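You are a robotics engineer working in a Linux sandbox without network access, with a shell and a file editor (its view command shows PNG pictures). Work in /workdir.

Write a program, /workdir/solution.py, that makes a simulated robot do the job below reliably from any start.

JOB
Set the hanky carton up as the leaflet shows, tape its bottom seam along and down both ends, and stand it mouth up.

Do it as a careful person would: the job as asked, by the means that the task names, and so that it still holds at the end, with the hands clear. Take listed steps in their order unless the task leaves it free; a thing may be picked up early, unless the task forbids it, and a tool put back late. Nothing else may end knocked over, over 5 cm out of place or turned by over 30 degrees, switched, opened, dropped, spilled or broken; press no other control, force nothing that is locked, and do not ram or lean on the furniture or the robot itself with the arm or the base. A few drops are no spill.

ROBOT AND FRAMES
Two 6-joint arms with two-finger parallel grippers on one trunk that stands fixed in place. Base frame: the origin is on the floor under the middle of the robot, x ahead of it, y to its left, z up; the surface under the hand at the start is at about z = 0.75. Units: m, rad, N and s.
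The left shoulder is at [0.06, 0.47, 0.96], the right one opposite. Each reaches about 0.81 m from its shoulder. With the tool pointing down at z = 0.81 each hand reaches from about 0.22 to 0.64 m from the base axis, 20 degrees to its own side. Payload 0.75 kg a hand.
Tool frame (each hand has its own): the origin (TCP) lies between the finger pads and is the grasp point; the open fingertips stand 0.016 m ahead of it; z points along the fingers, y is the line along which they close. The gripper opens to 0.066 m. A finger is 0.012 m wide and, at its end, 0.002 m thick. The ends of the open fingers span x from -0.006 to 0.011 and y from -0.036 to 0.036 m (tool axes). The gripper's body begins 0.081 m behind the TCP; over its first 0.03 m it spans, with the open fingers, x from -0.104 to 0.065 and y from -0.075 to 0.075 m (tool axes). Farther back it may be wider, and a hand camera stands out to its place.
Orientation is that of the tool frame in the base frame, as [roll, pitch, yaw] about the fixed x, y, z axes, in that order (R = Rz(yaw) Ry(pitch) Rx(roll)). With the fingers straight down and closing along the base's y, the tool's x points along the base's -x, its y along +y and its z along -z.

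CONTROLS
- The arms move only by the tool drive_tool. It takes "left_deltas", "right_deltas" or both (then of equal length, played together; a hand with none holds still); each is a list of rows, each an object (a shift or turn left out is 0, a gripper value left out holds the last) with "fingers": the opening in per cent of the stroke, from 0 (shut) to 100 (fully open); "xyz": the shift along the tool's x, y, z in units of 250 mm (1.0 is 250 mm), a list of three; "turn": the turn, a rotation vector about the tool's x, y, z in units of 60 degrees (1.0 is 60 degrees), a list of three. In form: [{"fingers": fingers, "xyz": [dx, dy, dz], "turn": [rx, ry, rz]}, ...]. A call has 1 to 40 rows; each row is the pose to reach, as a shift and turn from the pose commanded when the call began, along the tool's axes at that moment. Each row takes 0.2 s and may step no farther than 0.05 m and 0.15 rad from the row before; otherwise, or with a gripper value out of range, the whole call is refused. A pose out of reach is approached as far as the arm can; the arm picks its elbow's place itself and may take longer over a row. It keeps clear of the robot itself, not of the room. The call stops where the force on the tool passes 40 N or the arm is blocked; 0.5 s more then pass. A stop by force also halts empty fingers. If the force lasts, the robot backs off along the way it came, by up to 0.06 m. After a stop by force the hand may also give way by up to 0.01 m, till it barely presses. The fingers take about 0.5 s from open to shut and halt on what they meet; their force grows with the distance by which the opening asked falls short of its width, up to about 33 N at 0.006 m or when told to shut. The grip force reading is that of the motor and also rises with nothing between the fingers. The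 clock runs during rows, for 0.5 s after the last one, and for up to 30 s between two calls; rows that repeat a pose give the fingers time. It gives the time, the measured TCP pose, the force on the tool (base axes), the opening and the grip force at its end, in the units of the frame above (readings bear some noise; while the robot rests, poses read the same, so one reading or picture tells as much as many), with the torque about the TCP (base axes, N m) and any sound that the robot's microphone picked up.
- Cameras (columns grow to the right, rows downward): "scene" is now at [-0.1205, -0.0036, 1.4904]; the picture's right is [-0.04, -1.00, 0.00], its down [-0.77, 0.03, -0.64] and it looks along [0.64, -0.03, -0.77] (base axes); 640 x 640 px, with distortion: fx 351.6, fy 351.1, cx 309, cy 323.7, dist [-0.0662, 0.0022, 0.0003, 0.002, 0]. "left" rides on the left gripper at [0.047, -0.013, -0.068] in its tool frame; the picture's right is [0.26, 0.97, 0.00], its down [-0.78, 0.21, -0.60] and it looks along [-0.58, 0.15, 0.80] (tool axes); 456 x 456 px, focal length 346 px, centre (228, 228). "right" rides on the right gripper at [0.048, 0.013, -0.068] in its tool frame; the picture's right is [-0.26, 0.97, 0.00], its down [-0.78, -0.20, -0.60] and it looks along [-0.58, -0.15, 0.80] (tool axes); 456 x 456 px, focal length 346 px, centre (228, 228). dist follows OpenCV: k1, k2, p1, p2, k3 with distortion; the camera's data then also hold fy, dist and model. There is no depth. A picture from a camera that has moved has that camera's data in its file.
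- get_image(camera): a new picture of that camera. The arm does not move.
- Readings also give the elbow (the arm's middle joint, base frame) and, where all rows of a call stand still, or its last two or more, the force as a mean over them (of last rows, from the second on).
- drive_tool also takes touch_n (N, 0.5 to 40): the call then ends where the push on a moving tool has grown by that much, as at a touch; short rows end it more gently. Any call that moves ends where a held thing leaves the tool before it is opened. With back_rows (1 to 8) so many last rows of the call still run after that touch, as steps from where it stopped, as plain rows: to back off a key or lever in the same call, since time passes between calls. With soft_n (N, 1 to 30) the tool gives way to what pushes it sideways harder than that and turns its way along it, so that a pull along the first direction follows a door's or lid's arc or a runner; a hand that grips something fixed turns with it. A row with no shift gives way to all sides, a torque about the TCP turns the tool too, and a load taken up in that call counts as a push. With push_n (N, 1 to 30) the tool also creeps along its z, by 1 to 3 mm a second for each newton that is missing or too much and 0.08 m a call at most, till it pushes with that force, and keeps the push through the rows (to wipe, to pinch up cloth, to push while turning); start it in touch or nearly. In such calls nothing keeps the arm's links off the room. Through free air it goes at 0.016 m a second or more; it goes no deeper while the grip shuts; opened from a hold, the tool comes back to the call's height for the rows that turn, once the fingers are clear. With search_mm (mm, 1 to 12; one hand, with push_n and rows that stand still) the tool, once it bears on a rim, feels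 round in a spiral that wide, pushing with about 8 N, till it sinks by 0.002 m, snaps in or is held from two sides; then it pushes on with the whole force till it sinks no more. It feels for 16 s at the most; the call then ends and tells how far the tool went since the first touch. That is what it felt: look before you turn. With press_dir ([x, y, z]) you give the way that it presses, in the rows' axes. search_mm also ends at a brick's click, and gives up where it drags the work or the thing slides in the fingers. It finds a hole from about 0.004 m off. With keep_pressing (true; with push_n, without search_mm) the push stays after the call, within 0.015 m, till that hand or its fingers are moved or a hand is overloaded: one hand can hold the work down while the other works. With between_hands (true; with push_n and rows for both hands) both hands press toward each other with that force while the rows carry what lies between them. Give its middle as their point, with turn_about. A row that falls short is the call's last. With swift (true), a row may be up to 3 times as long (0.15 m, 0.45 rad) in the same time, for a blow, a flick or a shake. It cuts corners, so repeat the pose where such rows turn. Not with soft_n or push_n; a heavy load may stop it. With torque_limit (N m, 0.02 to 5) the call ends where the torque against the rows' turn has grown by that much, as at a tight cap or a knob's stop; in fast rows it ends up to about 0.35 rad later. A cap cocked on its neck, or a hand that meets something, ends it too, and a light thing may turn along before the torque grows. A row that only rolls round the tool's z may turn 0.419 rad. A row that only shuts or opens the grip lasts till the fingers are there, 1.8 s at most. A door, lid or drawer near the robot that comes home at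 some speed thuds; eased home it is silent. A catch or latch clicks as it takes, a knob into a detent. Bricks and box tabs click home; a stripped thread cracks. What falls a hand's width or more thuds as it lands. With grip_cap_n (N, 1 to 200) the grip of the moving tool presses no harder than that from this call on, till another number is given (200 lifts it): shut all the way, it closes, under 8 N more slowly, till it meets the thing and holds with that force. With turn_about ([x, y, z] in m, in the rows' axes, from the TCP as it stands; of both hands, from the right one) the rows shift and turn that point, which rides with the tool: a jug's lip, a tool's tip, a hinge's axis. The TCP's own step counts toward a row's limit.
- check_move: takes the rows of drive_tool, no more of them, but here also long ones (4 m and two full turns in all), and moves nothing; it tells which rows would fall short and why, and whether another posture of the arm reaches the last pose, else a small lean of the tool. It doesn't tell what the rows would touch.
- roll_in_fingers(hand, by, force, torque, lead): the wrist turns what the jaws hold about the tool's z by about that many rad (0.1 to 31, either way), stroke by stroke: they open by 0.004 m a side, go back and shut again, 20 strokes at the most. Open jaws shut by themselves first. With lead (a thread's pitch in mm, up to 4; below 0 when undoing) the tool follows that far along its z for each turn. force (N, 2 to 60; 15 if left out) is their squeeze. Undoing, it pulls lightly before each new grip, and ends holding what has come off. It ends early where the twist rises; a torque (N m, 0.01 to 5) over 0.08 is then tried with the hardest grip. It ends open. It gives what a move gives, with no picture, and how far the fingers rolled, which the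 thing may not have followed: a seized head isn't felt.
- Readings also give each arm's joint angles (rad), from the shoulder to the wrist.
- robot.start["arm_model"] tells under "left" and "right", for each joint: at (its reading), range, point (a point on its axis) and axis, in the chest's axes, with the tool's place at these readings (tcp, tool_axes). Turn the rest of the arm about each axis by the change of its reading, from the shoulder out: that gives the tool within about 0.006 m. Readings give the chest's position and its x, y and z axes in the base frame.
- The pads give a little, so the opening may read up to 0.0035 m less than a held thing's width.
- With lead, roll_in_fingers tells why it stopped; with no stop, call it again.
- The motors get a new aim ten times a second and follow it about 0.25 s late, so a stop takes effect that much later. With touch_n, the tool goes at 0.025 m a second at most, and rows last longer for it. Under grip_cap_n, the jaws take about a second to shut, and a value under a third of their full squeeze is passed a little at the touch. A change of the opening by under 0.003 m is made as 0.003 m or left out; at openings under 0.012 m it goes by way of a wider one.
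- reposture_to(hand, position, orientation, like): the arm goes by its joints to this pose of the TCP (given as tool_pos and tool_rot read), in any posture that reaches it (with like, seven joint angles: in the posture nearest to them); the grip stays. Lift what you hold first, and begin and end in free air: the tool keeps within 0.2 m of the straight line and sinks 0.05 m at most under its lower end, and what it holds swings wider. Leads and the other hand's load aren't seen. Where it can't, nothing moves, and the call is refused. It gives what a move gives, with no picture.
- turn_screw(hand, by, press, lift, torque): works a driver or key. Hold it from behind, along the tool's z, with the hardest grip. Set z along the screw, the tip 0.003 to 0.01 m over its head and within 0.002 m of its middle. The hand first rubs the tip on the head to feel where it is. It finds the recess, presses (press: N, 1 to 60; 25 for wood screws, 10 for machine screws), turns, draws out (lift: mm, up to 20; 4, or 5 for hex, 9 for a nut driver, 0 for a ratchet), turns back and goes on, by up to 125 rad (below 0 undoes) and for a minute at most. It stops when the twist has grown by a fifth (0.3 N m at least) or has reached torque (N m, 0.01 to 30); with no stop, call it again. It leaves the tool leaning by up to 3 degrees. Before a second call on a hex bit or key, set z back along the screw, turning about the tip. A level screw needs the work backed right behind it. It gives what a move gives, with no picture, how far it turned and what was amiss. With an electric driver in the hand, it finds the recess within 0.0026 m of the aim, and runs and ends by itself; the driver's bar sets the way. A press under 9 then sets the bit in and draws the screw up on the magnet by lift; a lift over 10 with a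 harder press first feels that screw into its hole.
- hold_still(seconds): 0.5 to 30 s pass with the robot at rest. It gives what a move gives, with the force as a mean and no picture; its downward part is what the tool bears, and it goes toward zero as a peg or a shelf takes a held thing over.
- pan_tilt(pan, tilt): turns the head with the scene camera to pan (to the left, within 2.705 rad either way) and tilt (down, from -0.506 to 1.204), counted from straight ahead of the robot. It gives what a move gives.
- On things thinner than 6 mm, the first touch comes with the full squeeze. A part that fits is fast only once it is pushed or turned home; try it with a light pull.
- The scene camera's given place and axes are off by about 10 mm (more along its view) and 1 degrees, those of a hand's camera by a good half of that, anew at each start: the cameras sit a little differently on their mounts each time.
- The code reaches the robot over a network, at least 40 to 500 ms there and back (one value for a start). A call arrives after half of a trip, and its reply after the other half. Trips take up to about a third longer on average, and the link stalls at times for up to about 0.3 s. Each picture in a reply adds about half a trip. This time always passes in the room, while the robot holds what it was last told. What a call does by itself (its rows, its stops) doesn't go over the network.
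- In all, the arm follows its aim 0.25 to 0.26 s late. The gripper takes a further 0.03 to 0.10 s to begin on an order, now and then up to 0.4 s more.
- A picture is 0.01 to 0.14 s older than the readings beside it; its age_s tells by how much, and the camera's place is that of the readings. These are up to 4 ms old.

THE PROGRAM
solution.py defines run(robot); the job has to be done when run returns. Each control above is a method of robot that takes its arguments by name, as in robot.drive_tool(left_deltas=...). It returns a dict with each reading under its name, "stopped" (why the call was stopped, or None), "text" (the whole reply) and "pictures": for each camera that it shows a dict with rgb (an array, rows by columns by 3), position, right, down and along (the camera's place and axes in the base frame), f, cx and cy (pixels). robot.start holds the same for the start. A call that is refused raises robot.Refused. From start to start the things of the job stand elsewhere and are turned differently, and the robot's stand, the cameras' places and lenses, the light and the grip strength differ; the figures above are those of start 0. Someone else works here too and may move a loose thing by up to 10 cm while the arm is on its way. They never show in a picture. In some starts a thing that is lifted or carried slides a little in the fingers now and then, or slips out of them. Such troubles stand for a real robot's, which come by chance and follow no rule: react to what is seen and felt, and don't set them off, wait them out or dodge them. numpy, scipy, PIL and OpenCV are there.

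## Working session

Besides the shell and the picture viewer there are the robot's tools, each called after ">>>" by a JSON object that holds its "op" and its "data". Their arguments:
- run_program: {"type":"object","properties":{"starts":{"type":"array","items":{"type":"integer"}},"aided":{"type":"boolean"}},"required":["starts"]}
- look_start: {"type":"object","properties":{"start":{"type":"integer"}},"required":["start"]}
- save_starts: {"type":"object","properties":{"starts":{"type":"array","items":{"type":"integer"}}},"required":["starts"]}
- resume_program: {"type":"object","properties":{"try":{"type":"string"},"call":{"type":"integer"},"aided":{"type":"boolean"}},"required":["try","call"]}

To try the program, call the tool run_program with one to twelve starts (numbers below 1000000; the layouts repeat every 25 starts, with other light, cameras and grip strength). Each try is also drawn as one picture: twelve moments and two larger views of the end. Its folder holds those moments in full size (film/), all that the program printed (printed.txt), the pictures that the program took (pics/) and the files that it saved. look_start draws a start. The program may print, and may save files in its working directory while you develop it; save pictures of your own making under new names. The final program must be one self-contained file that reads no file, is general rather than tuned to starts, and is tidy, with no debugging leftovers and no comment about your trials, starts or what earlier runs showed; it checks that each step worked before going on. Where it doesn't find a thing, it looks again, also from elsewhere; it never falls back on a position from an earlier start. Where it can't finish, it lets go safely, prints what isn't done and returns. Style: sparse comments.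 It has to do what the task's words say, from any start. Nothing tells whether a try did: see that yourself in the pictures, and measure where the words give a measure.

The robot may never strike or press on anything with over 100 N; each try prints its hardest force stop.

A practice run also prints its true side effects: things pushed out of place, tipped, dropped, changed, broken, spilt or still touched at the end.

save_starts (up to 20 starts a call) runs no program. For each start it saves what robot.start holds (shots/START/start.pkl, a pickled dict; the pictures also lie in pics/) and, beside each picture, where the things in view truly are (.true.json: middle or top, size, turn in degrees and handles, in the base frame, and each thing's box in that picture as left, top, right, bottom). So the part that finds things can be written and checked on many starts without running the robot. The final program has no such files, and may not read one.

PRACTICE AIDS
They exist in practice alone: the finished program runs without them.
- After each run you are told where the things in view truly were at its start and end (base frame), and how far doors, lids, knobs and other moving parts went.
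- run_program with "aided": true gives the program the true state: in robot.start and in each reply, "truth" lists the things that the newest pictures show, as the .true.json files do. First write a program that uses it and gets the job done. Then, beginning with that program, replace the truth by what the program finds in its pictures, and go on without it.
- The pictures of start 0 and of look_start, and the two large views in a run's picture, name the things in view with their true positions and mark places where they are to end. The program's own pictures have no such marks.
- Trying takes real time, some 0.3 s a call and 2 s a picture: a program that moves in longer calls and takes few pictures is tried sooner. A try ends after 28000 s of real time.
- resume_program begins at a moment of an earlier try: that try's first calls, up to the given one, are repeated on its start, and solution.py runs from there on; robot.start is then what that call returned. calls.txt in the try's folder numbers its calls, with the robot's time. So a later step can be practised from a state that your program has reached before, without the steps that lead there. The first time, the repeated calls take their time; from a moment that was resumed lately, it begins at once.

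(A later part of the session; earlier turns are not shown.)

>>> {"op": "run_program", "data": {"starts": [107,103,110,111,112,113,114,116,119], "aided": true}}

```text
start 107: the program ran to its end; ended at 431 s after 163 calls; force stops 0; side effects: none; picture: runs/077_start107/film.png
truly, at the start (base frame, m): hanky carton left bottom flap middle [0.294, -0.066, 0.757], turned to 0.0 degrees (shut 90.0, open 0.0); hanky carton front bottom flap middle [0.33, -0.065, 0.751], turned to 0.0 degrees (shut 90.0, open 0.0); hanky carton back bottom flap middle [0.468, -0.047, 0.76], turned to 0.0 degrees (shut 90.0, open 0.0); hanky carton left wall middle [0.283, 0.021, 0.757], turned to 2.0 degrees (shut 90.0, open 0.0); blue tape gun middle [0.383, -0.261, 0.779], turned -14.0 degrees; hanky carton back wall middle [0.457, 0.043, 0.76], turned to 178.0 degrees (shut 90.0, open 0.0); hanky carton left top flap middle [0.273, 0.107, 0.757], turned to 0.0 degrees (shut 90.0, open 0.0); hanky carton front top flap middle [0.307, 0.115, 0.751], turned to 0.0 degrees (shut 90.0, open 0.0); hanky carton back top flap middle [0.446, 0.132, 0.76], turned to 0.0 degrees (shut 90.0, open 0.0); carton leaflet middle [0.68, 0.102, 0.883], turned -91.0 degrees; marker pen middle [0.505, 0.375, 0.759], turned 7.0 degrees
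truly, at the end (base frame, m): blue tape gun middle [0.379, -0.405, 0.779], turned -3.0 degrees; new tape roll middle [0.505, 0.465, 0.774], turned -90.0 degrees; marker pen middle [0.505, 0.375, 0.759], turned 7.0 degrees; hanky carton back bottom flap middle [0.355, -0.125, 0.759], turned to 0.5 degrees (shut 90.0, open 0.0); used tissue carton first short base flap middle [0.742, -0.357, 0.818], turned to -8.8 degrees (shut 90.0, open 0.0); flat cup carton first short base flap middle [0.714, -0.371, 0.786], turned to 0.1 degrees (shut 90.0, open 0.0); used tissue carton second long base flap middle [0.739, -0.38, 0.808], turned to -0.0 degrees (shut 90.0, open 0.0); flat biscuit carton first short base flap middle [0.73, -0.37, 0.792], turned to 0.1 degrees (shut 90.0, open 0.0); flat cup carton second long base flap middle [0.714, -0.406, 0.783], turned to 0.0 degrees (shut 90.0, open 0.0); flat biscuit carton second long base flap middle [0.728, -0.399, 0.789], turned to 0.0 degrees (shut 90.0, open 0.0); hanky carton left top flap middle [0.355, 0.125, 0.757], turned to -0.2 degrees (shut 90.0, open 0.0); flat tea carton first short base flap middle [0.718, -0.373, 0.774], turned to 0.1 degrees (shut 90.0, open 0.0); flat sock carton second long base flap middle [0.715, -0.411, 0.777], turned to -0.0 degrees (shut 90.0, open 0.0)
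truly, parts that move: hanky carton left bottom flap turns from 90 (shut) to 0 (open) degrees: 0 at the start, 0 to 0.1 on the way, 0.1 at the end; hanky carton front bottom flap turns from 90 (shut) to 0 (open) degrees: 0 at the start, 0 to 0.1 on the way, 0.1 at the end; hanky carton back bottom flap turns from 90 (shut) to 0 (open) degrees: 0 at the start, -0.7 to 0.6 on the way, 0.5 at the end; hanky carton left wall turns from 90 (shut) to 0 (open) degrees: 2 at the start, 2 to 3.7 on the way, 2 at the end; hanky carton back wall turns from 90 (shut) to 0 (open) degrees: 178 at the start, 176.3 to 178 on the way, 178 at the end; hanky carton left top flap turns from 90 (shut) to 0 (open) degrees: 0 at the start, -0.2 to 0 on the way, -0.2 at the end; hanky carton front top flap turns from 90 (shut) to 0 (open) degrees: 0 at the start, 0 to 0.7 on the way, 0.6 at the end; hanky carton back top flap turns from 90 (shut) to 0 (open) degrees: 0 at the start, -0.6 to 0.6 on the way, 0.6 at the end
Looking again, since a pose is out of reach.
Looking again, since the flat carton is out of reach.
Looking again, since the flat carton is out of reach.
Not done: the carton is not taped and stood mouth up with the gun put back, since a step does not have its effect.

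start 103: the program ran to its end; ended at 708 s after 310 calls; force stops 0; side effects: none; picture: runs/077_start103/film.png
truly, at the start (base frame, m): hanky carton middle [0.405, -0.131, 0.751], turned -63.0 degrees; hanky carton left wall middle [0.389, -0.099, 0.757], turned to 2.0 degrees (shut 90.0, open 0.0); hanky carton left top flap middle [0.467, -0.06, 0.757], turned to 0.0 degrees (shut 90.0, open 0.0); hanky carton left bottom flap middle [0.311, -0.138, 0.757], turned to 0.0 degrees (shut 90.0, open 0.0); hanky carton front top flap middle [0.486, -0.09, 0.751], turned to 0.0 degrees (shut 90.0, open 0.0); hanky carton front bottom flap middle [0.324, -0.171, 0.751], turned to 0.0 degrees (shut 90.0, open 0.0); hanky carton back bottom flap middle [0.387, -0.296, 0.76], turned to 0.0 degrees (shut 90.0, open 0.0); hanky carton back wall middle [0.468, -0.256, 0.76], turned to 178.0 degrees (shut 90.0, open 0.0); blue tape gun middle [0.476, -0.474, 0.779], turned -22.0 degrees; hanky carton back top flap middle [0.548, -0.215, 0.76], turned to 0.0 degrees (shut 90.0, open 0.0); carton leaflet middle [0.715, -0.043, 0.883], turned -73.0 degrees; marker pen middle [0.605, 0.275, 0.759], turned 7.0 degrees
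truly, at the end (base frame, m): hanky carton middle [0.481, 0.009, 0.806], turned -108.0 degrees; hanky carton left top flap middle [0.445, 0.132, 0.893], turned to 0.0 degrees (shut 90.0, open 0.0); hanky carton right top flap middle [0.38, -0.072, 0.893], turned to -0.0 degrees (shut 90.0, open 0.0); blue tape gun middle [0.478, -0.496, 0.779], turned -26.0 degrees; hanky carton back top flap middle [0.344, 0.051, 0.897], turned to 0.2 degrees (shut 90.0, open 0.0); hanky carton left wall middle [0.445, 0.132, 0.806], turned to 89.6 degrees (shut 90.0, open 0.0); new tape roll middle [0.605, 0.365, 0.774], turned -90.0 degrees; marker pen middle [0.605, 0.275, 0.759], turned 7.0 degrees; hanky carton front top flap middle [0.48, 0.009, 0.897], turned to 1.3 degrees (shut 90.0, open 0.0); hanky carton right wall middle [0.38, -0.072, 0.806], turned to 89.6 degrees (shut 90.0, open 0.0)
truly, parts that move: hanky carton left wall turns from 90 (shut) to 0 (open) degrees: 2 at the start, 2 to 135 on the way, 89.6 at the end; hanky carton left top flap turns from 90 (shut) to 0 (open) degrees: 0 at the start, 0 to 0 on the way, 0 at the end; hanky carton left bottom flap turns from 90 (shut) to 0 (open) degrees: 0 at the start, 0 to 158.2 on the way, 90.7 at the end; hanky carton front top flap turns from 90 (shut) to 0 (open) degrees: 0 at the start, -0.1 to 7.2 on the way, 1.3 at the end; hanky carton front bottom flap turns from 90 (shut) to 0 (open) degrees: 0 at the start, -2.8 to 90.5 on the way, 90.4 at the end; hanky carton back bottom flap turns from 90 (shut) to 0 (open) degrees: 0 at the start, -2.6 to 90.5 on the way, 90.3 at the end; hanky carton back wall turns from 90 (shut) to 0 (open) degrees: 178 at the start, 45 to 178 on the way, 90.4 at the end;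 hanky carton back top flap turns from 90 (shut) to 0 (open) degrees: 0 at the start, -5.9 to 1.5 on the way, 0.2 at the end
The carton is set up, taped and stands mouth up.

start 110: the program ran to its end; ended at 1098 s after 423 calls; force stops 1, the hardest at 40 N; side effects: none; picture: runs/077_start110/film.png
truly, at the start (base frame, m): hanky carton left wall middle [0.37, -0.036, 0.757], turned to 2.0 degrees (shut 90.0, open 0.0); hanky carton left bottom flap middle [0.284, -0.049, 0.757], turned to 0.0 degrees (shut 90.0, open 0.0); hanky carton left top flap middle [0.456, -0.022, 0.757], turned to 0.0 degrees (shut 90.0, open 0.0); hanky carton front bottom flap middle [0.287, -0.084, 0.751], turned to 0.0 degrees (shut 90.0, open 0.0); hanky carton front top flap middle [0.465, -0.056, 0.751], turned to 0.0 degrees (shut 90.0, open 0.0); hanky carton back wall middle [0.398, -0.208, 0.76], turned to 178.0 degrees (shut 90.0, open 0.0); hanky carton back bottom flap middle [0.309, -0.223, 0.76], turned to 0.0 degrees (shut 90.0, open 0.0); hanky carton back top flap middle [0.487, -0.194, 0.76], turned to 0.0 degrees (shut 90.0, open 0.0); blue tape gun middle [0.413, -0.455, 0.779], turned -8.0 degrees; marker pen middle [0.555, 0.275, 0.759], turned 7.0 degrees; carton leaflet middle [0.715, -0.073, 0.883], turned -81.0 degrees; new tape roll middle [0.555, 0.365, 0.774], turned -90.0 degrees
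truly, at the end (base frame, m): hanky carton middle [0.348, -0.14, 0.875], turned -40.0 degrees; hanky carton right bottom flap middle [0.452, -0.133, 0.926], turned to 92.1 degrees (shut 90.0, open 0.0); hanky carton front bottom flap middle [0.366, -0.119, 0.952], turned to 53.3 degrees (shut 90.0, open 0.0); hanky carton right wall middle [0.478, -0.157, 0.875], turned to 87.3 degrees (shut 90.0, open 0.0); hanky carton back bottom flap middle [0.427, -0.057, 0.952], turned to 53.3 degrees (shut 90.0, open 0.0); blue tape gun middle [0.317, -0.458, 0.777], turned -27.0 degrees; hanky carton left bottom flap middle [0.342, -0.043, 0.926], turned to 91.5 degrees (shut 90.0, open 0.0); new tape roll middle [0.555, 0.365, 0.774], turned -90.0 degrees; hanky carton right top flap middle [0.478, -0.157, 0.788], turned to -0.0 degrees (shut 90.0, open 0.0); hanky carton back wall middle [0.445, -0.036, 0.875], turned to 92.7 degrees (shut 90.0, open 0.0); hanky carton front top flap middle [0.349, -0.14, 0.785], turned to 1.7 degrees (shut 90.0, open 0.0); marker pen middle [0.555, 0.275, 0.759], turned 7.0 degrees; hanky carton left wall middle [0.316, -0.019, 0.875], turned to 87.3 degrees (shut 90.0, open 0.0)
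truly, parts that move: hanky carton left wall turns from 90 (shut) to 0 (open) degrees: 2 at the start, 2 to 135 on the way, 87.3 at the end; hanky carton left bottom flap turns from 90 (shut) to 0 (open) degrees: 0 at the start, 0 to 158.2 on the way, 91.5 at the end; hanky carton left top flap turns from 90 (shut) to 0 (open) degrees: 0 at the start, 0 to 0 on the way, 0 at the end; hanky carton front bottom flap turns from 90 (shut) to 0 (open) degrees: 0 at the start, -1.4 to 90.4 on the way, 53.3 at the end; hanky carton front top flap turns from 90 (shut) to 0 (open) degrees: 0 at the start, 0 to 9.5 on the way, 1.7 at the end; hanky carton back wall turns from 90 (shut) to 0 (open) degrees: 178 at the start, 45 to 178 on the way, 92.7 at the end; hanky carton back bottom flap turns from 90 (shut) to 0 (open) degrees: 0 at the start, -3.5 to 90.5 on the way, 53.3 at the end; hanky carton back top flap turns from 90 (shut) to 0 (open) degrees: 0 at the start, -5.2 to 2.8 on the way, 1 at the end
Looking again, since it found no way there; nothing moved.
Looking again, since it found no way there; nothing moved.
Looking again, since it found no way there; nothing moved.
Looking again, since stopped in row 16 (right hand): the force on the tool passed its limit at 40 N (the readings are from after the stop); the commanded pose is now the measured one.
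Looking again, since it found no way there; nothing moved.
Not done: the carton is not taped and stood mouth up with the gun put back, since a step does not have its effect.

start 111: the program ran to its end; ended at 1112 s after 457 calls; force stops 4, the hardest at 45 N; side effects: none; picture: runs/077_start111/film.png
truly, at the start (base frame, m): hanky carton middle [0.451, 0.015, 0.751], turned -79.0 degrees; hanky carton back bottom flap middle [0.388, -0.139, 0.76], turned to 0.0 degrees (shut 90.0, open 0.0); blue tape gun middle [0.413, -0.292, 0.779], turned -13.0 degrees; hanky carton back wall middle [0.477, -0.123, 0.76], turned to 178.0 degrees (shut 90.0, open 0.0); hanky carton front bottom flap middle [0.363, -0.002, 0.751], turned to 0.0 degrees (shut 90.0, open 0.0); hanky carton back top flap middle [0.566, -0.106, 0.76], turned to 0.0 degrees (shut 90.0, open 0.0); hanky carton left bottom flap middle [0.359, 0.034, 0.757], turned to 0.0 degrees (shut 90.0, open 0.0); hanky carton left wall middle [0.445, 0.049, 0.757], turned to 2.0 degrees (shut 90.0, open 0.0); hanky carton front top flap middle [0.54, 0.031, 0.751], turned to 0.0 degrees (shut 90.0, open 0.0); hanky carton left top flap middle [0.531, 0.065, 0.757], turned to 0.0 degrees (shut 90.0, open 0.0)
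truly, at the end (base frame, m): hanky carton middle [0.375, -0.124, 0.875], turned -35.0 degrees; hanky carton front bottom flap middle [0.391, -0.101, 0.951], turned to 53.1 degrees (shut 90.0, open 0.0); hanky carton right bottom flap middle [0.478, -0.106, 0.926], turned to 90.9 degrees (shut 90.0, open 0.0); hanky carton right wall middle [0.506, -0.128, 0.875], turned to 87.2 degrees (shut 90.0, open 0.0); hanky carton back bottom flap middle [0.446, -0.034, 0.952], turned to 53.1 degrees (shut 90.0, open 0.0); hanky carton left bottom flap middle [0.359, -0.028, 0.926], turned to 91.3 degrees (shut 90.0, open 0.0); new tape roll middle [0.555, 0.415, 0.774], turned -90.0 degrees; marker pen middle [0.555, 0.325, 0.759], turned 7.0 degrees; blue tape gun middle [0.552, -0.208, 0.777], turned 51.0 degrees; hanky carton right top flap middle [0.506, -0.128, 0.788], turned to 0.1 degrees (shut 90.0, open 0.0); hanky carton front top flap middle [0.373, -0.127, 0.785], turned to -6.5 degrees (shut 90.0, open 0.0); hanky carton back wall middle [0.462, -0.01, 0.875], turned to 92.8 degrees (shut 90.0, open 0.0); hanky carton left wall middle [0.331, -0.006, 0.875], turned to 87.2 degrees (shut 90.0, open 0.0)
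truly, parts that move: hanky carton back bottom flap turns from 90 (shut) to 0 (open) degrees: 0 at the start, -3.3 to 90.4 on the way, 53.1 at the end; hanky carton back wall turns from 90 (shut) to 0 (open) degrees: 178 at the start, 45 to 178 on the way, 92.8 at the end; hanky carton front bottom flap turns from 90 (shut) to 0 (open) degrees: 0 at the start, -1.5 to 90.4 on the way, 53.1 at the end; hanky carton back top flap turns from 90 (shut) to 0 (open) degrees: 0 at the start, -3.4 to 6.1 on the way, 0.7 at the end; hanky carton left bottom flap turns from 90 (shut) to 0 (open) degrees: 0 at the start, 0 to 158.1 on the way, 91.3 at the end; hanky carton left wall turns from 90 (shut) to 0 (open) degrees: 2 at the start, 2 to 135 on the way, 87.2 at the end; hanky carton front top flap turns from 90 (shut) to 0 (open) degrees: 0 at the start, -20.3 to 13.9 on the way, -6.5 at the end; hanky carton left top flap turns from 90 (shut) to 0 (open) degrees: 0 at the start, 0 to 0 on the way, 0 at the end
Looking again, since stopped in row 8 (right hand): the held thing left the tool; the commanded pose is now the measured one.
Looking again, since stopped in row 10 (right hand): the held thing left the tool; the commanded pose is now the measured one.
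Looking again, since stopped in row 5 (right hand): the held thing left the tool; the commanded pose is now the measured one.
Looking again, since stopped in row 3 (right hand): the force on the tool passed its limit at 41 N (the readings are from after the stop); the commanded pose is now the measured one.
Looking again, since stopped in row 3 (right hand): the force on the tool passed its limit at 41 N (the readings are from after the stop); the commanded pose is now the measured one.
Looking again, since stopped in row 3 (right hand): the force on the tool passed its limit at 40 N (the readings are from after the stop); the commanded pose is now the measured one.
Not done: the carton is not taped and stood mouth up with the gun put back, since a step does not have its effect.

start 112: the program ran to its end; ended at 747 s after 333 calls; force stops 0; side effects: none; picture: runs/077_start112/film.png
truly, at the start (base frame, m): hanky carton middle [0.439, 0.008, 0.751], turned -86.0 degrees; hanky carton back bottom flap middle [0.359, -0.138, 0.76], turned to 0.0 degrees (shut 90.0, open 0.0); hanky carton back wall middle [0.449, -0.132, 0.76], turned to 178.0 degrees (shut 90.0, open 0.0); hanky carton left bottom flap middle [0.349, 0.036, 0.757], turned to 0.0 degrees (shut 90.0, open 0.0); hanky carton front bottom flap middle [0.349, 0.001, 0.751], turned to 0.0 degrees (shut 90.0, open 0.0); hanky carton left wall middle [0.436, 0.043, 0.757], turned to 2.0 degrees (shut 90.0, open 0.0); hanky carton back top flap middle [0.539, -0.125, 0.76], turned to 0.0 degrees (shut 90.0, open 0.0); blue tape gun middle [0.489, -0.335, 0.779], turned 0.0 degrees; hanky carton left top flap middle [0.523, 0.049, 0.757], turned to 0.0 degrees (shut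 90.0, open 0.0); hanky carton front top flap middle [0.529, 0.015, 0.751], turned to 0.0 degrees (shut 90.0, open 0.0)
truly, at the end (base frame, m): hanky carton middle [0.485, 0.004, 0.806], turned -109.0 degrees; hanky carton left top flap middle [0.452, 0.128, 0.893], turned to 0.0 degrees (shut 90.0, open 0.0); blue tape gun middle [0.505, -0.332, 0.779], turned 1.0 degrees; hanky carton right top flap middle [0.384, -0.074, 0.893], turned to 0.1 degrees (shut 90.0, open 0.0); hanky carton back top flap middle [0.35, 0.051, 0.897], turned to 0.0 degrees (shut 90.0, open 0.0); hanky carton left wall middle [0.452, 0.128, 0.806], turned to 90.6 degrees (shut 90.0, open 0.0); marker pen middle [0.605, 0.375, 0.759], turned 7.0 degrees; new tape roll middle [0.605, 0.465, 0.774], turned -90.0 degrees; hanky carton front top flap middle [0.485, 0.004, 0.897], turned to 1.1 degrees (shut 90.0, open 0.0); hanky carton right wall middle [0.384, -0.074, 0.806], turned to 90.6 degrees (shut 90.0, open 0.0)
truly, parts that move: hanky carton back bottom flap turns from 90 (shut) to 0 (open) degrees: 0 at the start, -4.3 to 90.5 on the way, 90.3 at the end; hanky carton back wall turns from 90 (shut) to 0 (open) degrees: 178 at the start, 45 to 178 on the way, 89.4 at the end; hanky carton left bottom flap turns from 90 (shut) to 0 (open) degrees: 0 at the start, 0 to 157.9 on the way, 90.5 at the end; hanky carton front bottom flap turns from 90 (shut) to 0 (open) degrees: 0 at the start, -1.5 to 90.5 on the way, 90.4 at the end; hanky carton left wall turns from 90 (shut) to 0 (open) degrees: 2 at the start, 2 to 135 on the way, 90.6 at the end; hanky carton back top flap turns from 90 (shut) to 0 (open) degrees: 0 at the start, -4 to 2.2 on the way, 0 at the end; hanky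 carton left top flap turns from 90 (shut) to 0 (open) degrees: 0 at the start, 0 to 0 on the way, 0 at the end; hanky carton front top flap turns from 90 (shut) to 0 (open) degrees: 0 at the start, 0 to 12.3 on the way, 1.1 at the end
The carton is set up, taped and stands mouth up.

start 113: the program ran to its end; ended at 705 s after 293 calls; force stops 0; side effects: none; picture: runs/077_start113/film.png
truly, at the start (base frame, m): hanky carton middle [0.427, -0.086, 0.751], turned -65.0 degrees; hanky carton left wall middle [0.412, -0.055, 0.757], turned to 2.0 degrees (shut 90.0, open 0.0); hanky carton left bottom flap middle [0.334, -0.092, 0.757], turned to 0.0 degrees (shut 90.0, open 0.0); hanky carton left top flap middle [0.491, -0.018, 0.757], turned to 0.0 degrees (shut 90.0, open 0.0); hanky carton front bottom flap middle [0.345, -0.125, 0.751], turned to 0.0 degrees (shut 90.0, open 0.0); hanky carton front top flap middle [0.509, -0.048, 0.751], turned to 0.0 degrees (shut 90.0, open 0.0); hanky carton back bottom flap middle [0.405, -0.252, 0.76], turned to 0.0 degrees (shut 90.0, open 0.0); hanky carton back wall middle [0.487, -0.213, 0.76], turned to 178.0 degrees (shut 90.0, open 0.0); hanky carton back top flap middle [0.568, -0.175, 0.76], turned to 0.0 degrees (shut 90.0, open 0.0); marker pen middle [0.605, 0.225, 0.759], turned 7.0 degrees; new tape roll middle [0.605, 0.315, 0.774], turned -90.0 degrees
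truly, at the end (base frame, m): hanky carton middle [0.485, 0.009, 0.806], turned -108.0 degrees; hanky carton left top flap middle [0.448, 0.131, 0.893], turned to 0.0 degrees (shut 90.0, open 0.0); hanky carton right top flap middle [0.384, -0.072, 0.893], turned to -0.0 degrees (shut 90.0, open 0.0); hanky carton back top flap middle [0.348, 0.05, 0.897], turned to -0.0 degrees (shut 90.0, open 0.0); hanky carton left wall middle [0.448, 0.131, 0.806], turned to 89.1 degrees (shut 90.0, open 0.0); new tape roll middle [0.605, 0.315, 0.774], turned -90.0 degrees; blue tape gun middle [0.521, -0.519, 0.779], turned -16.0 degrees; hanky carton front top flap middle [0.484, 0.009, 0.897], turned to 1.0 degrees (shut 90.0, open 0.0); marker pen middle [0.605, 0.225, 0.759], turned 7.0 degrees; hanky carton right wall middle [0.384, -0.072, 0.806], turned to 89.1 degrees (shut 90.0, open 0.0)
truly, parts that move: hanky carton left wall turns from 90 (shut) to 0 (open) degrees: 2 at the start, 2 to 135.1 on the way, 89.1 at the end; hanky carton left bottom flap turns from 90 (shut) to 0 (open) degrees: 0 at the start, 0 to 157.7 on the way, 90 at the end; hanky carton left top flap turns from 90 (shut) to 0 (open) degrees: 0 at the start, 0 to 0 on the way, 0 at the end; hanky carton front bottom flap turns from 90 (shut) to 0 (open) degrees: 0 at the start, -1.4 to 90.5 on the way, 90.3 at the end; hanky carton front top flap turns from 90 (shut) to 0 (open) degrees: 0 at the start, 0 to 9.9 on the way, 1 at the end; hanky carton back bottom flap turns from 90 (shut) to 0 (open) degrees: 0 at the start, -4 to 90.5 on the way, 90.3 at the end; hanky carton back wall turns from 90 (shut) to 0 (open) degrees: 178 at the start, 45 to 178 on the way, 90.9 at the end; hanky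 carton back top flap turns from 90 (shut) to 0 (open) degrees: 0 at the start, -3.2 to 1.9 on the way, -0 at the end
The carton is set up, taped and stands mouth up.

start 114: the program ran to its end; ended at 751 s after 307 calls; force stops 0; side effects: none; picture: runs/077_start114/film.png
truly, at the start (base frame, m): hanky carton middle [0.502, 0.092, 0.751], turned -91.0 degrees; hanky carton back bottom flap middle [0.408, -0.045, 0.76], turned to 0.0 degrees (shut 90.0, open 0.0); hanky carton back wall middle [0.498, -0.048, 0.76], turned to 178.0 degrees (shut 90.0, open 0.0); hanky carton front bottom flap middle [0.412, 0.094, 0.751], turned to 0.0 degrees (shut 90.0, open 0.0); hanky carton left bottom flap middle [0.416, 0.129, 0.757], turned to 0.0 degrees (shut 90.0, open 0.0); hanky carton left wall middle [0.503, 0.127, 0.757], turned to 2.0 degrees (shut 90.0, open 0.0); hanky carton back top flap middle [0.589, -0.05, 0.76], turned to 0.0 degrees (shut 90.0, open 0.0); blue tape gun middle [0.542, -0.218, 0.779], turned 4.0 degrees; hanky carton front top flap middle [0.592, 0.09, 0.751], turned to 0.0 degrees (shut 90.0, open 0.0); hanky carton left top flap middle [0.59, 0.125, 0.757], turned to 0.0 degrees (shut 90.0, open 0.0)
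truly, at the end (base frame, m): hanky carton middle [0.383, 0.014, 0.875], turned -113.0 degrees; hanky carton right bottom flap middle [0.42, -0.083, 0.926], turned to 91.3 degrees (shut 90.0, open 0.0); hanky carton right wall middle [0.405, -0.115, 0.875], turned to 87.2 degrees (shut 90.0, open 0.0); hanky carton back bottom flap middle [0.514, -0.05, 0.966], turned to -5.4 degrees (shut 90.0, open 0.0); hanky carton left bottom flap middle [0.474, 0.049, 0.926], turned to 91.7 degrees (shut 90.0, open 0.0); hanky carton left wall middle [0.489, 0.081, 0.875], turned to 87.2 degrees (shut 90.0, open 0.0); hanky carton front bottom flap middle [0.377, 0.017, 0.965], turned to -8.9 degrees (shut 90.0, open 0.0); blue tape gun middle [0.545, -0.22, 0.779], turned 3.0 degrees; hanky carton back wall middle [0.511, -0.048, 0.875], turned to 92.8 degrees (shut 90.0, open 0.0); hanky carton right top flap middle [0.404, -0.115, 0.788], turned to 0.2 degrees (shut 90.0, open 0.0); marker pen middle [0.655, 0.425, 0.759], turned 7.0 degrees; hanky carton left top flap middle [0.489, 0.081, 0.788], turned to 0.0 degrees (shut 90.0, open 0.0); new tape roll middle [0.655, 0.515, 0.774], turned -90.0 degrees
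truly, parts that move: hanky carton back bottom flap turns from 90 (shut) to 0 (open) degrees: 0 at the start, -16.7 to 1.9 on the way, -5.4 at the end; hanky carton back wall turns from 90 (shut) to 0 (open) degrees: 178 at the start, 45 to 178 on the way, 92.8 at the end; hanky carton front bottom flap turns from 90 (shut) to 0 (open) degrees: 0 at the start, -21.1 to 1.5 on the way, -8.9 at the end; hanky carton left bottom flap turns from 90 (shut) to 0 (open) degrees: 0 at the start, 0 to 157.6 on the way, 91.7 at the end; hanky carton left wall turns from 90 (shut) to 0 (open) degrees: 2 at the start, 2 to 135 on the way, 87.2 at the end; hanky carton back top flap turns from 90 (shut) to 0 (open) degrees: 0 at the start, -2.2 to 9.1 on the way, 0.7 at the end; hanky carton front top flap turns from 90 (shut) to 0 (open) degrees: 0 at the start, 0 to 6.7 on the way, 0.9 at the end; hanky carton left top flap turns from 90 (shut) to 0 (open) degrees: 0 at the start, 0 to 0 on the way, 0 at the end
Looking again, since the carton has moved.
Looking again, since the carton has moved.
Looking again, since the carton has moved.
Not done: the carton is not taped and stood mouth up with the gun put back, since a step does not have its effect.

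start 116: the program ran to its end; ended at 731 s after 332 calls; force stops 0; side effects: none; picture: runs/077_start116/film.png
truly, at the start (base frame, m): hanky carton middle [0.422, -0.068, 0.751], turned -104.0 degrees; hanky carton left bottom flap middle [0.346, -0.013, 0.757], turned to 0.0 degrees (shut 90.0, open 0.0); hanky carton front bottom flap middle [0.334, -0.047, 0.751], turned to 0.0 degrees (shut 90.0, open 0.0); hanky carton left wall middle [0.43, -0.034, 0.757], turned to 2.0 degrees (shut 90.0, open 0.0); hanky carton back wall middle [0.389, -0.204, 0.76], turned to 178.0 degrees (shut 90.0, open 0.0); hanky carton back bottom flap middle [0.301, -0.183, 0.76], turned to 0.0 degrees (shut 90.0, open 0.0); hanky carton back top flap middle [0.477, -0.225, 0.76], turned to 0.0 degrees (shut 90.0, open 0.0); hanky carton left top flap middle [0.515, -0.054, 0.757], turned to 0.0 degrees (shut 90.0, open 0.0); hanky carton front top flap middle [0.51, -0.089, 0.751], turned to 0.0 degrees (shut 90.0, open 0.0); marker pen middle [0.555, 0.225, 0.759], turned 7.0 degrees; blue tape gun middle [0.439, -0.485, 0.779], turned 0.0 degrees; new tape roll middle [0.555, 0.315, 0.774], turned -90.0 degrees
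truly, at the end (base frame, m): hanky carton middle [0.48, 0.004, 0.806], turned -109.0 degrees; hanky carton left top flap middle [0.447, 0.126, 0.893], turned to 0.0 degrees (shut 90.0, open 0.0); hanky carton right top flap middle [0.377, -0.075, 0.893], turned to -0.0 degrees (shut 90.0, open 0.0); blue tape gun middle [0.45, -0.481, 0.779], turned -13.0 degrees; new tape roll middle [0.555, 0.315, 0.774], turned -90.0 degrees; hanky carton back top flap middle [0.344, 0.047, 0.897], turned to 0.3 degrees (shut 90.0, open 0.0); hanky carton left wall middle [0.447, 0.126, 0.806], turned to 88.4 degrees (shut 90.0, open 0.0); marker pen middle [0.555, 0.225, 0.759], turned 7.0 degrees; hanky carton front top flap middle [0.479, 0.004, 0.897], turned to 1.3 degrees (shut 90.0, open 0.0); hanky carton right wall middle [0.377, -0.075, 0.806], turned to 88.4 degrees (shut 90.0, open 0.0)
truly, parts that move: hanky carton left bottom flap turns from 90 (shut) to 0 (open) degrees: 0 at the start, 0 to 157.8 on the way, 89.9 at the end; hanky carton front bottom flap turns from 90 (shut) to 0 (open) degrees: 0 at the start, -1.6 to 90.4 on the way, 90.3 at the end; hanky carton left wall turns from 90 (shut) to 0 (open) degrees: 2 at the start, 2 to 135.1 on the way, 88.4 at the end; hanky carton back wall turns from 90 (shut) to 0 (open) degrees: 178 at the start, 45 to 178 on the way, 91.6 at the end; hanky carton back bottom flap turns from 90 (shut) to 0 (open) degrees: 0 at the start, -4.1 to 90.4 on the way, 90.2 at the end; hanky carton back top flap turns from 90 (shut) to 0 (open) degrees: 0 at the start, -2.8 to 1.6 on the way, 0.3 at the end; hanky carton left top flap turns from 90 (shut) to 0 (open) degrees: 0 at the start, 0 to 0 on the way, 0 at the end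; hanky carton front top flap turns from 90 (shut) to 0 (open) degrees: 0 at the start, -0.1 to 6.5 on the way, 1.3 at the end
Looking again, since it found no way there; nothing moved.
The carton is set up, taped and stands mouth up.

start 119: the program ran to its end; ended at 922 s after 439 calls; force stops 0; side effects: tape gun is still touched; picture: runs/077_start119/film.png
truly, at the start (base frame, m): hanky carton middle [0.407, -0.072, 0.751], turned -74.0 degrees; hanky carton left wall middle [0.397, -0.038, 0.757], turned to 2.0 degrees (shut 90.0, open 0.0); hanky carton left bottom flap middle [0.314, -0.062, 0.757], turned to 0.0 degrees (shut 90.0, open 0.0); hanky carton left top flap middle [0.481, -0.014, 0.757], turned to 0.0 degrees (shut 90.0, open 0.0); hanky carton front bottom flap middle [0.32, -0.097, 0.751], turned to 0.0 degrees (shut 90.0, open 0.0); hanky carton front top flap middle [0.494, -0.047, 0.751], turned to 0.0 degrees (shut 90.0, open 0.0); hanky carton back bottom flap middle [0.359, -0.231, 0.76], turned to 0.0 degrees (shut 90.0, open 0.0); hanky carton back wall middle [0.446, -0.206, 0.76], turned to 178.0 degrees (shut 90.0, open 0.0); marker pen middle [0.605, 0.225, 0.759], turned 7.0 degrees; hanky carton back top flap middle [0.533, -0.181, 0.76], turned to 0.0 degrees (shut 90.0, open 0.0); new tape roll middle [0.605, 0.315, 0.774], turned -90.0 degrees; blue tape gun middle [0.506, -0.526, 0.779], turned 15.0 degrees
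truly, at the end (base frame, m): hanky carton middle [0.478, 0.006, 0.806], turned -107.0 degrees; hanky carton left top flap middle [0.44, 0.128, 0.893], turned to -0.0 degrees (shut 90.0, open 0.0); blue tape gun middle [0.304, -0.404, 0.777], turned 44.0 degrees; hanky carton right top flap middle [0.379, -0.076, 0.893], turned to 0.1 degrees (shut 90.0, open 0.0); hanky carton left wall middle [0.44, 0.128, 0.806], turned to 89.1 degrees (shut 90.0, open 0.0); hanky carton back top flap middle [0.34, 0.045, 0.897], turned to -0.4 degrees (shut 90.0, open 0.0); new tape roll middle [0.605, 0.315, 0.774], turned -90.0 degrees; hanky carton front top flap middle [0.478, 0.006, 0.897], turned to 1.1 degrees (shut 90.0, open 0.0); marker pen middle [0.605, 0.225, 0.759], turned 7.0 degrees; hanky carton right wall middle [0.379, -0.076, 0.806], turned to 89.1 degrees (shut 90.0, open 0.0)
truly, parts that move: hanky carton left wall turns from 90 (shut) to 0 (open) degrees: 2 at the start, 2 to 135.1 on the way, 89.1 at the end; hanky carton left bottom flap turns from 90 (shut) to 0 (open) degrees: 0 at the start, 0 to 157.9 on the way, 90 at the end; hanky carton left top flap turns from 90 (shut) to 0 (open) degrees: 0 at the start, 0 to 0 on the way, -0 at the end; hanky carton front bottom flap turns from 90 (shut) to 0 (open) degrees: 0 at the start, -1.7 to 90.4 on the way, 90.3 at the end; hanky carton front top flap turns from 90 (shut) to 0 (open) degrees: 0 at the start, -0.2 to 8.2 on the way, 1.1 at the end; hanky carton back bottom flap turns from 90 (shut) to 0 (open) degrees: 0 at the start, -5.1 to 90.4 on the way, 90.3 at the end; hanky carton back wall turns from 90 (shut) to 0 (open) degrees: 178 at the start, 45 to 178 on the way, 90.9 at the end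; hanky carton back top flap turns from 90 (shut) to 0 (open) degrees: 0 at the start, -4.9 to 1.8 on the way, -0.4 at the end
Looking again, since stopped in row 5 (right hand): the held thing left the tool; the commanded pose is now the measured one.
Looking again, since the tape gun is not to be seen.
Looking again, since the tape gun is not to be seen.
Looking again, since the tape gun is not to be seen.
Looking again, since the tape gun is not to be seen.
Looking again, since the tape gun is not to be seen.
Looking again, since the tape gun is not to be seen.
Looking again, since the tape gun is not to be seen.
Not done: the carton is not taped and stood mouth up with the gun put back, since the tape gun is not to be seen.
```

```bash
cd /workdir; ./R 077
```

```text
== 077_start103: open stand left right crease slide longs tape flip  held [-3 -0 -3] [-1.2 4.9 0.3] 
[0.79 0.83 0.79 0.06] [0.23 0.37 0.52 0.02] 
== 077_start107: turn turn turn turn turn turn  
  !! 49 drive_tool right hand out of reach, approached as far as the arm can: row 20 (row 20: the arm can't take that pose from th
say Looking again, since a pose is out of reach.
  !! 56 drive_tool right hand out of reach, approached as far as the arm can: row 20 (row 20: the arm can't take that pose from th
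  !! 63 drive_tool right hand out of reach, approached as far as the arm can: row 19 (row 19: the arm can't take that pose from th
say Looking again, since the flat carton is out of reach.
say Looking again, since the flat carton is out of reach.
say Not done: the carton is not taped and stood mouth up with the gun put back, since a step does not have its effect.
  !! 160 drive_tool right hand out of reach, approached as far as the arm can: row 3 (row 3: the arm can't take that pose from thi

== 077_start110: open stand left right crease slide longs tape tape tape tape tape tape  
  !! 205 drive_tool right hand out of reach, approached as far as the arm can: row 3 (row 3: the arm can't take that pose from thi
  !! 206 drive_tool right hand out of reach, approached as far as the arm can: row 1 (row 1: the arm can't take that pose from thi
say Looking again, since it found no way there; nothing moved.
  !! 208 drive_tool stopped in row 5 (right hand): the held thing left the tool; the commanded pose is now the measured one
  !! 237 drive_tool right hand out of reach, approached as far as the arm can: row 3 (row 3: the arm can't take that pose from thi
  !! 238 drive_tool right hand out of reach, approached as far as the arm can: row 1 (row 1: the arm can't take that pose from thi
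say Looking again, since it found no way there; nothing moved.
  !! 240 drive_tool right hand out of reach, approached as far as the arm can: row 10 (row 10: joint 4 at its end (1 is at the sho
  !! 247 drive_tool right hand out of reach, approached as far as the arm can: row 20 (row 20: the arm can't take that pose from t
  !! 254 drive_tool right hand out of reach, approached as far as the arm can: row 20 (row 20: the arm can't take that pose from t
  !! 261 drive_tool right hand out of reach, approached as far as the arm can: row 20 (row 20: the arm can't take that pose from t
  !! 290 drive_tool right hand out of reach, approached as far as the arm can: row 2 (row 2: the arm can't take that pose from thi

== 077_start111: open open stand left right crease slide longs tape tape tape tape tape tape  
  !! 47 drive_tool stopped in row 8 (right hand): the held thing left the tool; the commanded pose is now the measured one
say Looking again, since stopped in row 8 (right hand): the held thing left the tool; the commanded pose is now the measured one.
  !! 239 drive_tool stopped in row 10 (right hand): the held thing left the tool; the commanded pose is now the measured one
say Looking again, since stopped in row 10 (right hand): the held thing left the tool; the commanded pose is now the measured one.
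  !! 269 drive_tool stopped in row 5 (right hand): the held thing left the tool; the commanded pose is now the measured one
say Looking again, since stopped in row 5 (right hand): the held thing left the tool; the commanded pose is now the measured one.
  !! 314 drive_tool stopped in row 3 (right hand): the force on the tool passed its limit at 41 N (the readings are from after the
say Looking again, since stopped in row 3 (right hand): the force on the tool passed its limit at 41 N (the readings are from afte
  !! 360 drive_tool stopped in row 3 (right hand): the force on the tool passed its limit at 41 N (the readings are from after the
say Looking again, since stopped in row 3 (right hand): the force on the tool passed its limit at 41 N (the readings are from afte
  !! 406 drive_tool stopped in row 3 (right hand): the force on the tool passed its limit at 40 N (the readings are from after the
say Looking again, since stopped in row 3 (right hand): the force on the tool passed its limit at 40 N (the readings are from afte

== 077_start112: open stand left right crease slide longs tape flip  held [-3 0 -0] [-1.6 2.9 0.4] 
[0.68 0.81 0.77 0.08] [0.25 0.42 0.56 0.02] 
== 077_start113: open stand left right crease slide longs tape flip  held [-2 -0 -1] [-0.9 3.4 0.1] 
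[0.69 0.78 0.8  0.15] [0.35 0.46 0.59 0.01] 
== 077_start114: open stand left right right crease slide crease slide slide slide slide slide  
  !! 169 drive_tool left hand out of reach, approached as far as the arm can: row 2 (row 2: the arm is stretched; short by 0.007 m
say Looking again, since the carton has moved.
say Looking again, since the carton has moved.
  !! 227 drive_tool left hand out of reach, approached as far as the arm can: row 5 (row 5: the arm is stretched; short by 0.007 m
say Looking again, since the carton has moved.
  !! 239 drive_tool left hand out of reach, approached as far as the arm can: row 1 (row 1: the arm is stretched; short by 0.01 m 
  !! 251 drive_tool left hand out of reach, approached as far as the arm can: row 1 (row 1: the arm is stretched; short by 0.017 m
  !! 254 drive_tool left hand out of reach, approached as far as the arm can: row 1 (row 1: the arm is stretched; short by 0.012 m
  !! 257 drive_tool left hand out of reach, approached as far as the arm can: row 2 (row 2: the arm is stretched; short by 0.011 m
  !! 262 drive_tool left hand out of reach, approached as far as the arm can: row 1 (row 1: the arm is stretched; short by 0.041 m
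  !! 266 drive_tool left hand out of reach, approached as far as the arm can: row 1 (row 1: the arm is stretched; short by 0.017 m
  !! 269 drive_tool left hand out of reach, approached as far as the arm can: row 1 (row 1: the arm is stretched; short by 0.013 m

== 077_start116: open stand left right crease slide longs tape tape flip  held [7 0 0] [-0.3 1.9 0.4] 
  !! 199 drive_tool right hand out of reach, approached as far as the arm can: row 2 (row 2: the arm can't take that pose from thi
  !! 200 drive_tool right hand out of reach, approached as far as the arm can: row 3 (row 3: joint 4 at its end (1 is at the shoul
say Looking again, since it found no way there; nothing moved.
  !! 202 drive_tool right hand out of reach, approached as far as the arm can: row 7 (row 7: joint 4 at its end (1 is at the shoul
[0.6  0.81 0.74 0.02] [0.14 0.45 0.81 0.02] 
== 077_start119: open stand left right crease slide longs tape flip  held [-4 0 -1] [-1.3 -0.5 0.1] 
  !! 248 drive_tool stopped in row 5 (right hand): the held thing left the tool; the commanded pose is now the measured one
say Looking again, since stopped in row 5 (right hand): the held thing left the tool; the commanded pose is now the measured one.
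295 see gun FAILED W=89 bB=90 fB=90 lB=90 rB=90 [478 6 806] -107/90
say Looking again, since the tape gun is not to be seen.
313 see gun FAILED W=89 bB=90 fB=90 lB=90 rB=90 [478 6 806] -107/90
say Looking again, since the tape gun is not to be seen.
331 see gun FAILED W=89 bB=90 fB=90 lB=90 rB=90 [478 6 806] -107/90
say Looking again, since the tape gun is not to be seen.
349 see gun FAILED W=89 bB=90 fB=90 lB=90 rB=90 [478 6 806] -107/90
say Looking again, since the tape gun is not to be seen.
367 see gun FAILED W=89 bB=90 fB=90 lB=90 rB=90 [478 6 806] -107/90
say Looking again, since the tape gun is not to be seen.
[0.65 0.8  0.72 0.05] [0.51 0.7  0.81 0.02] 
```

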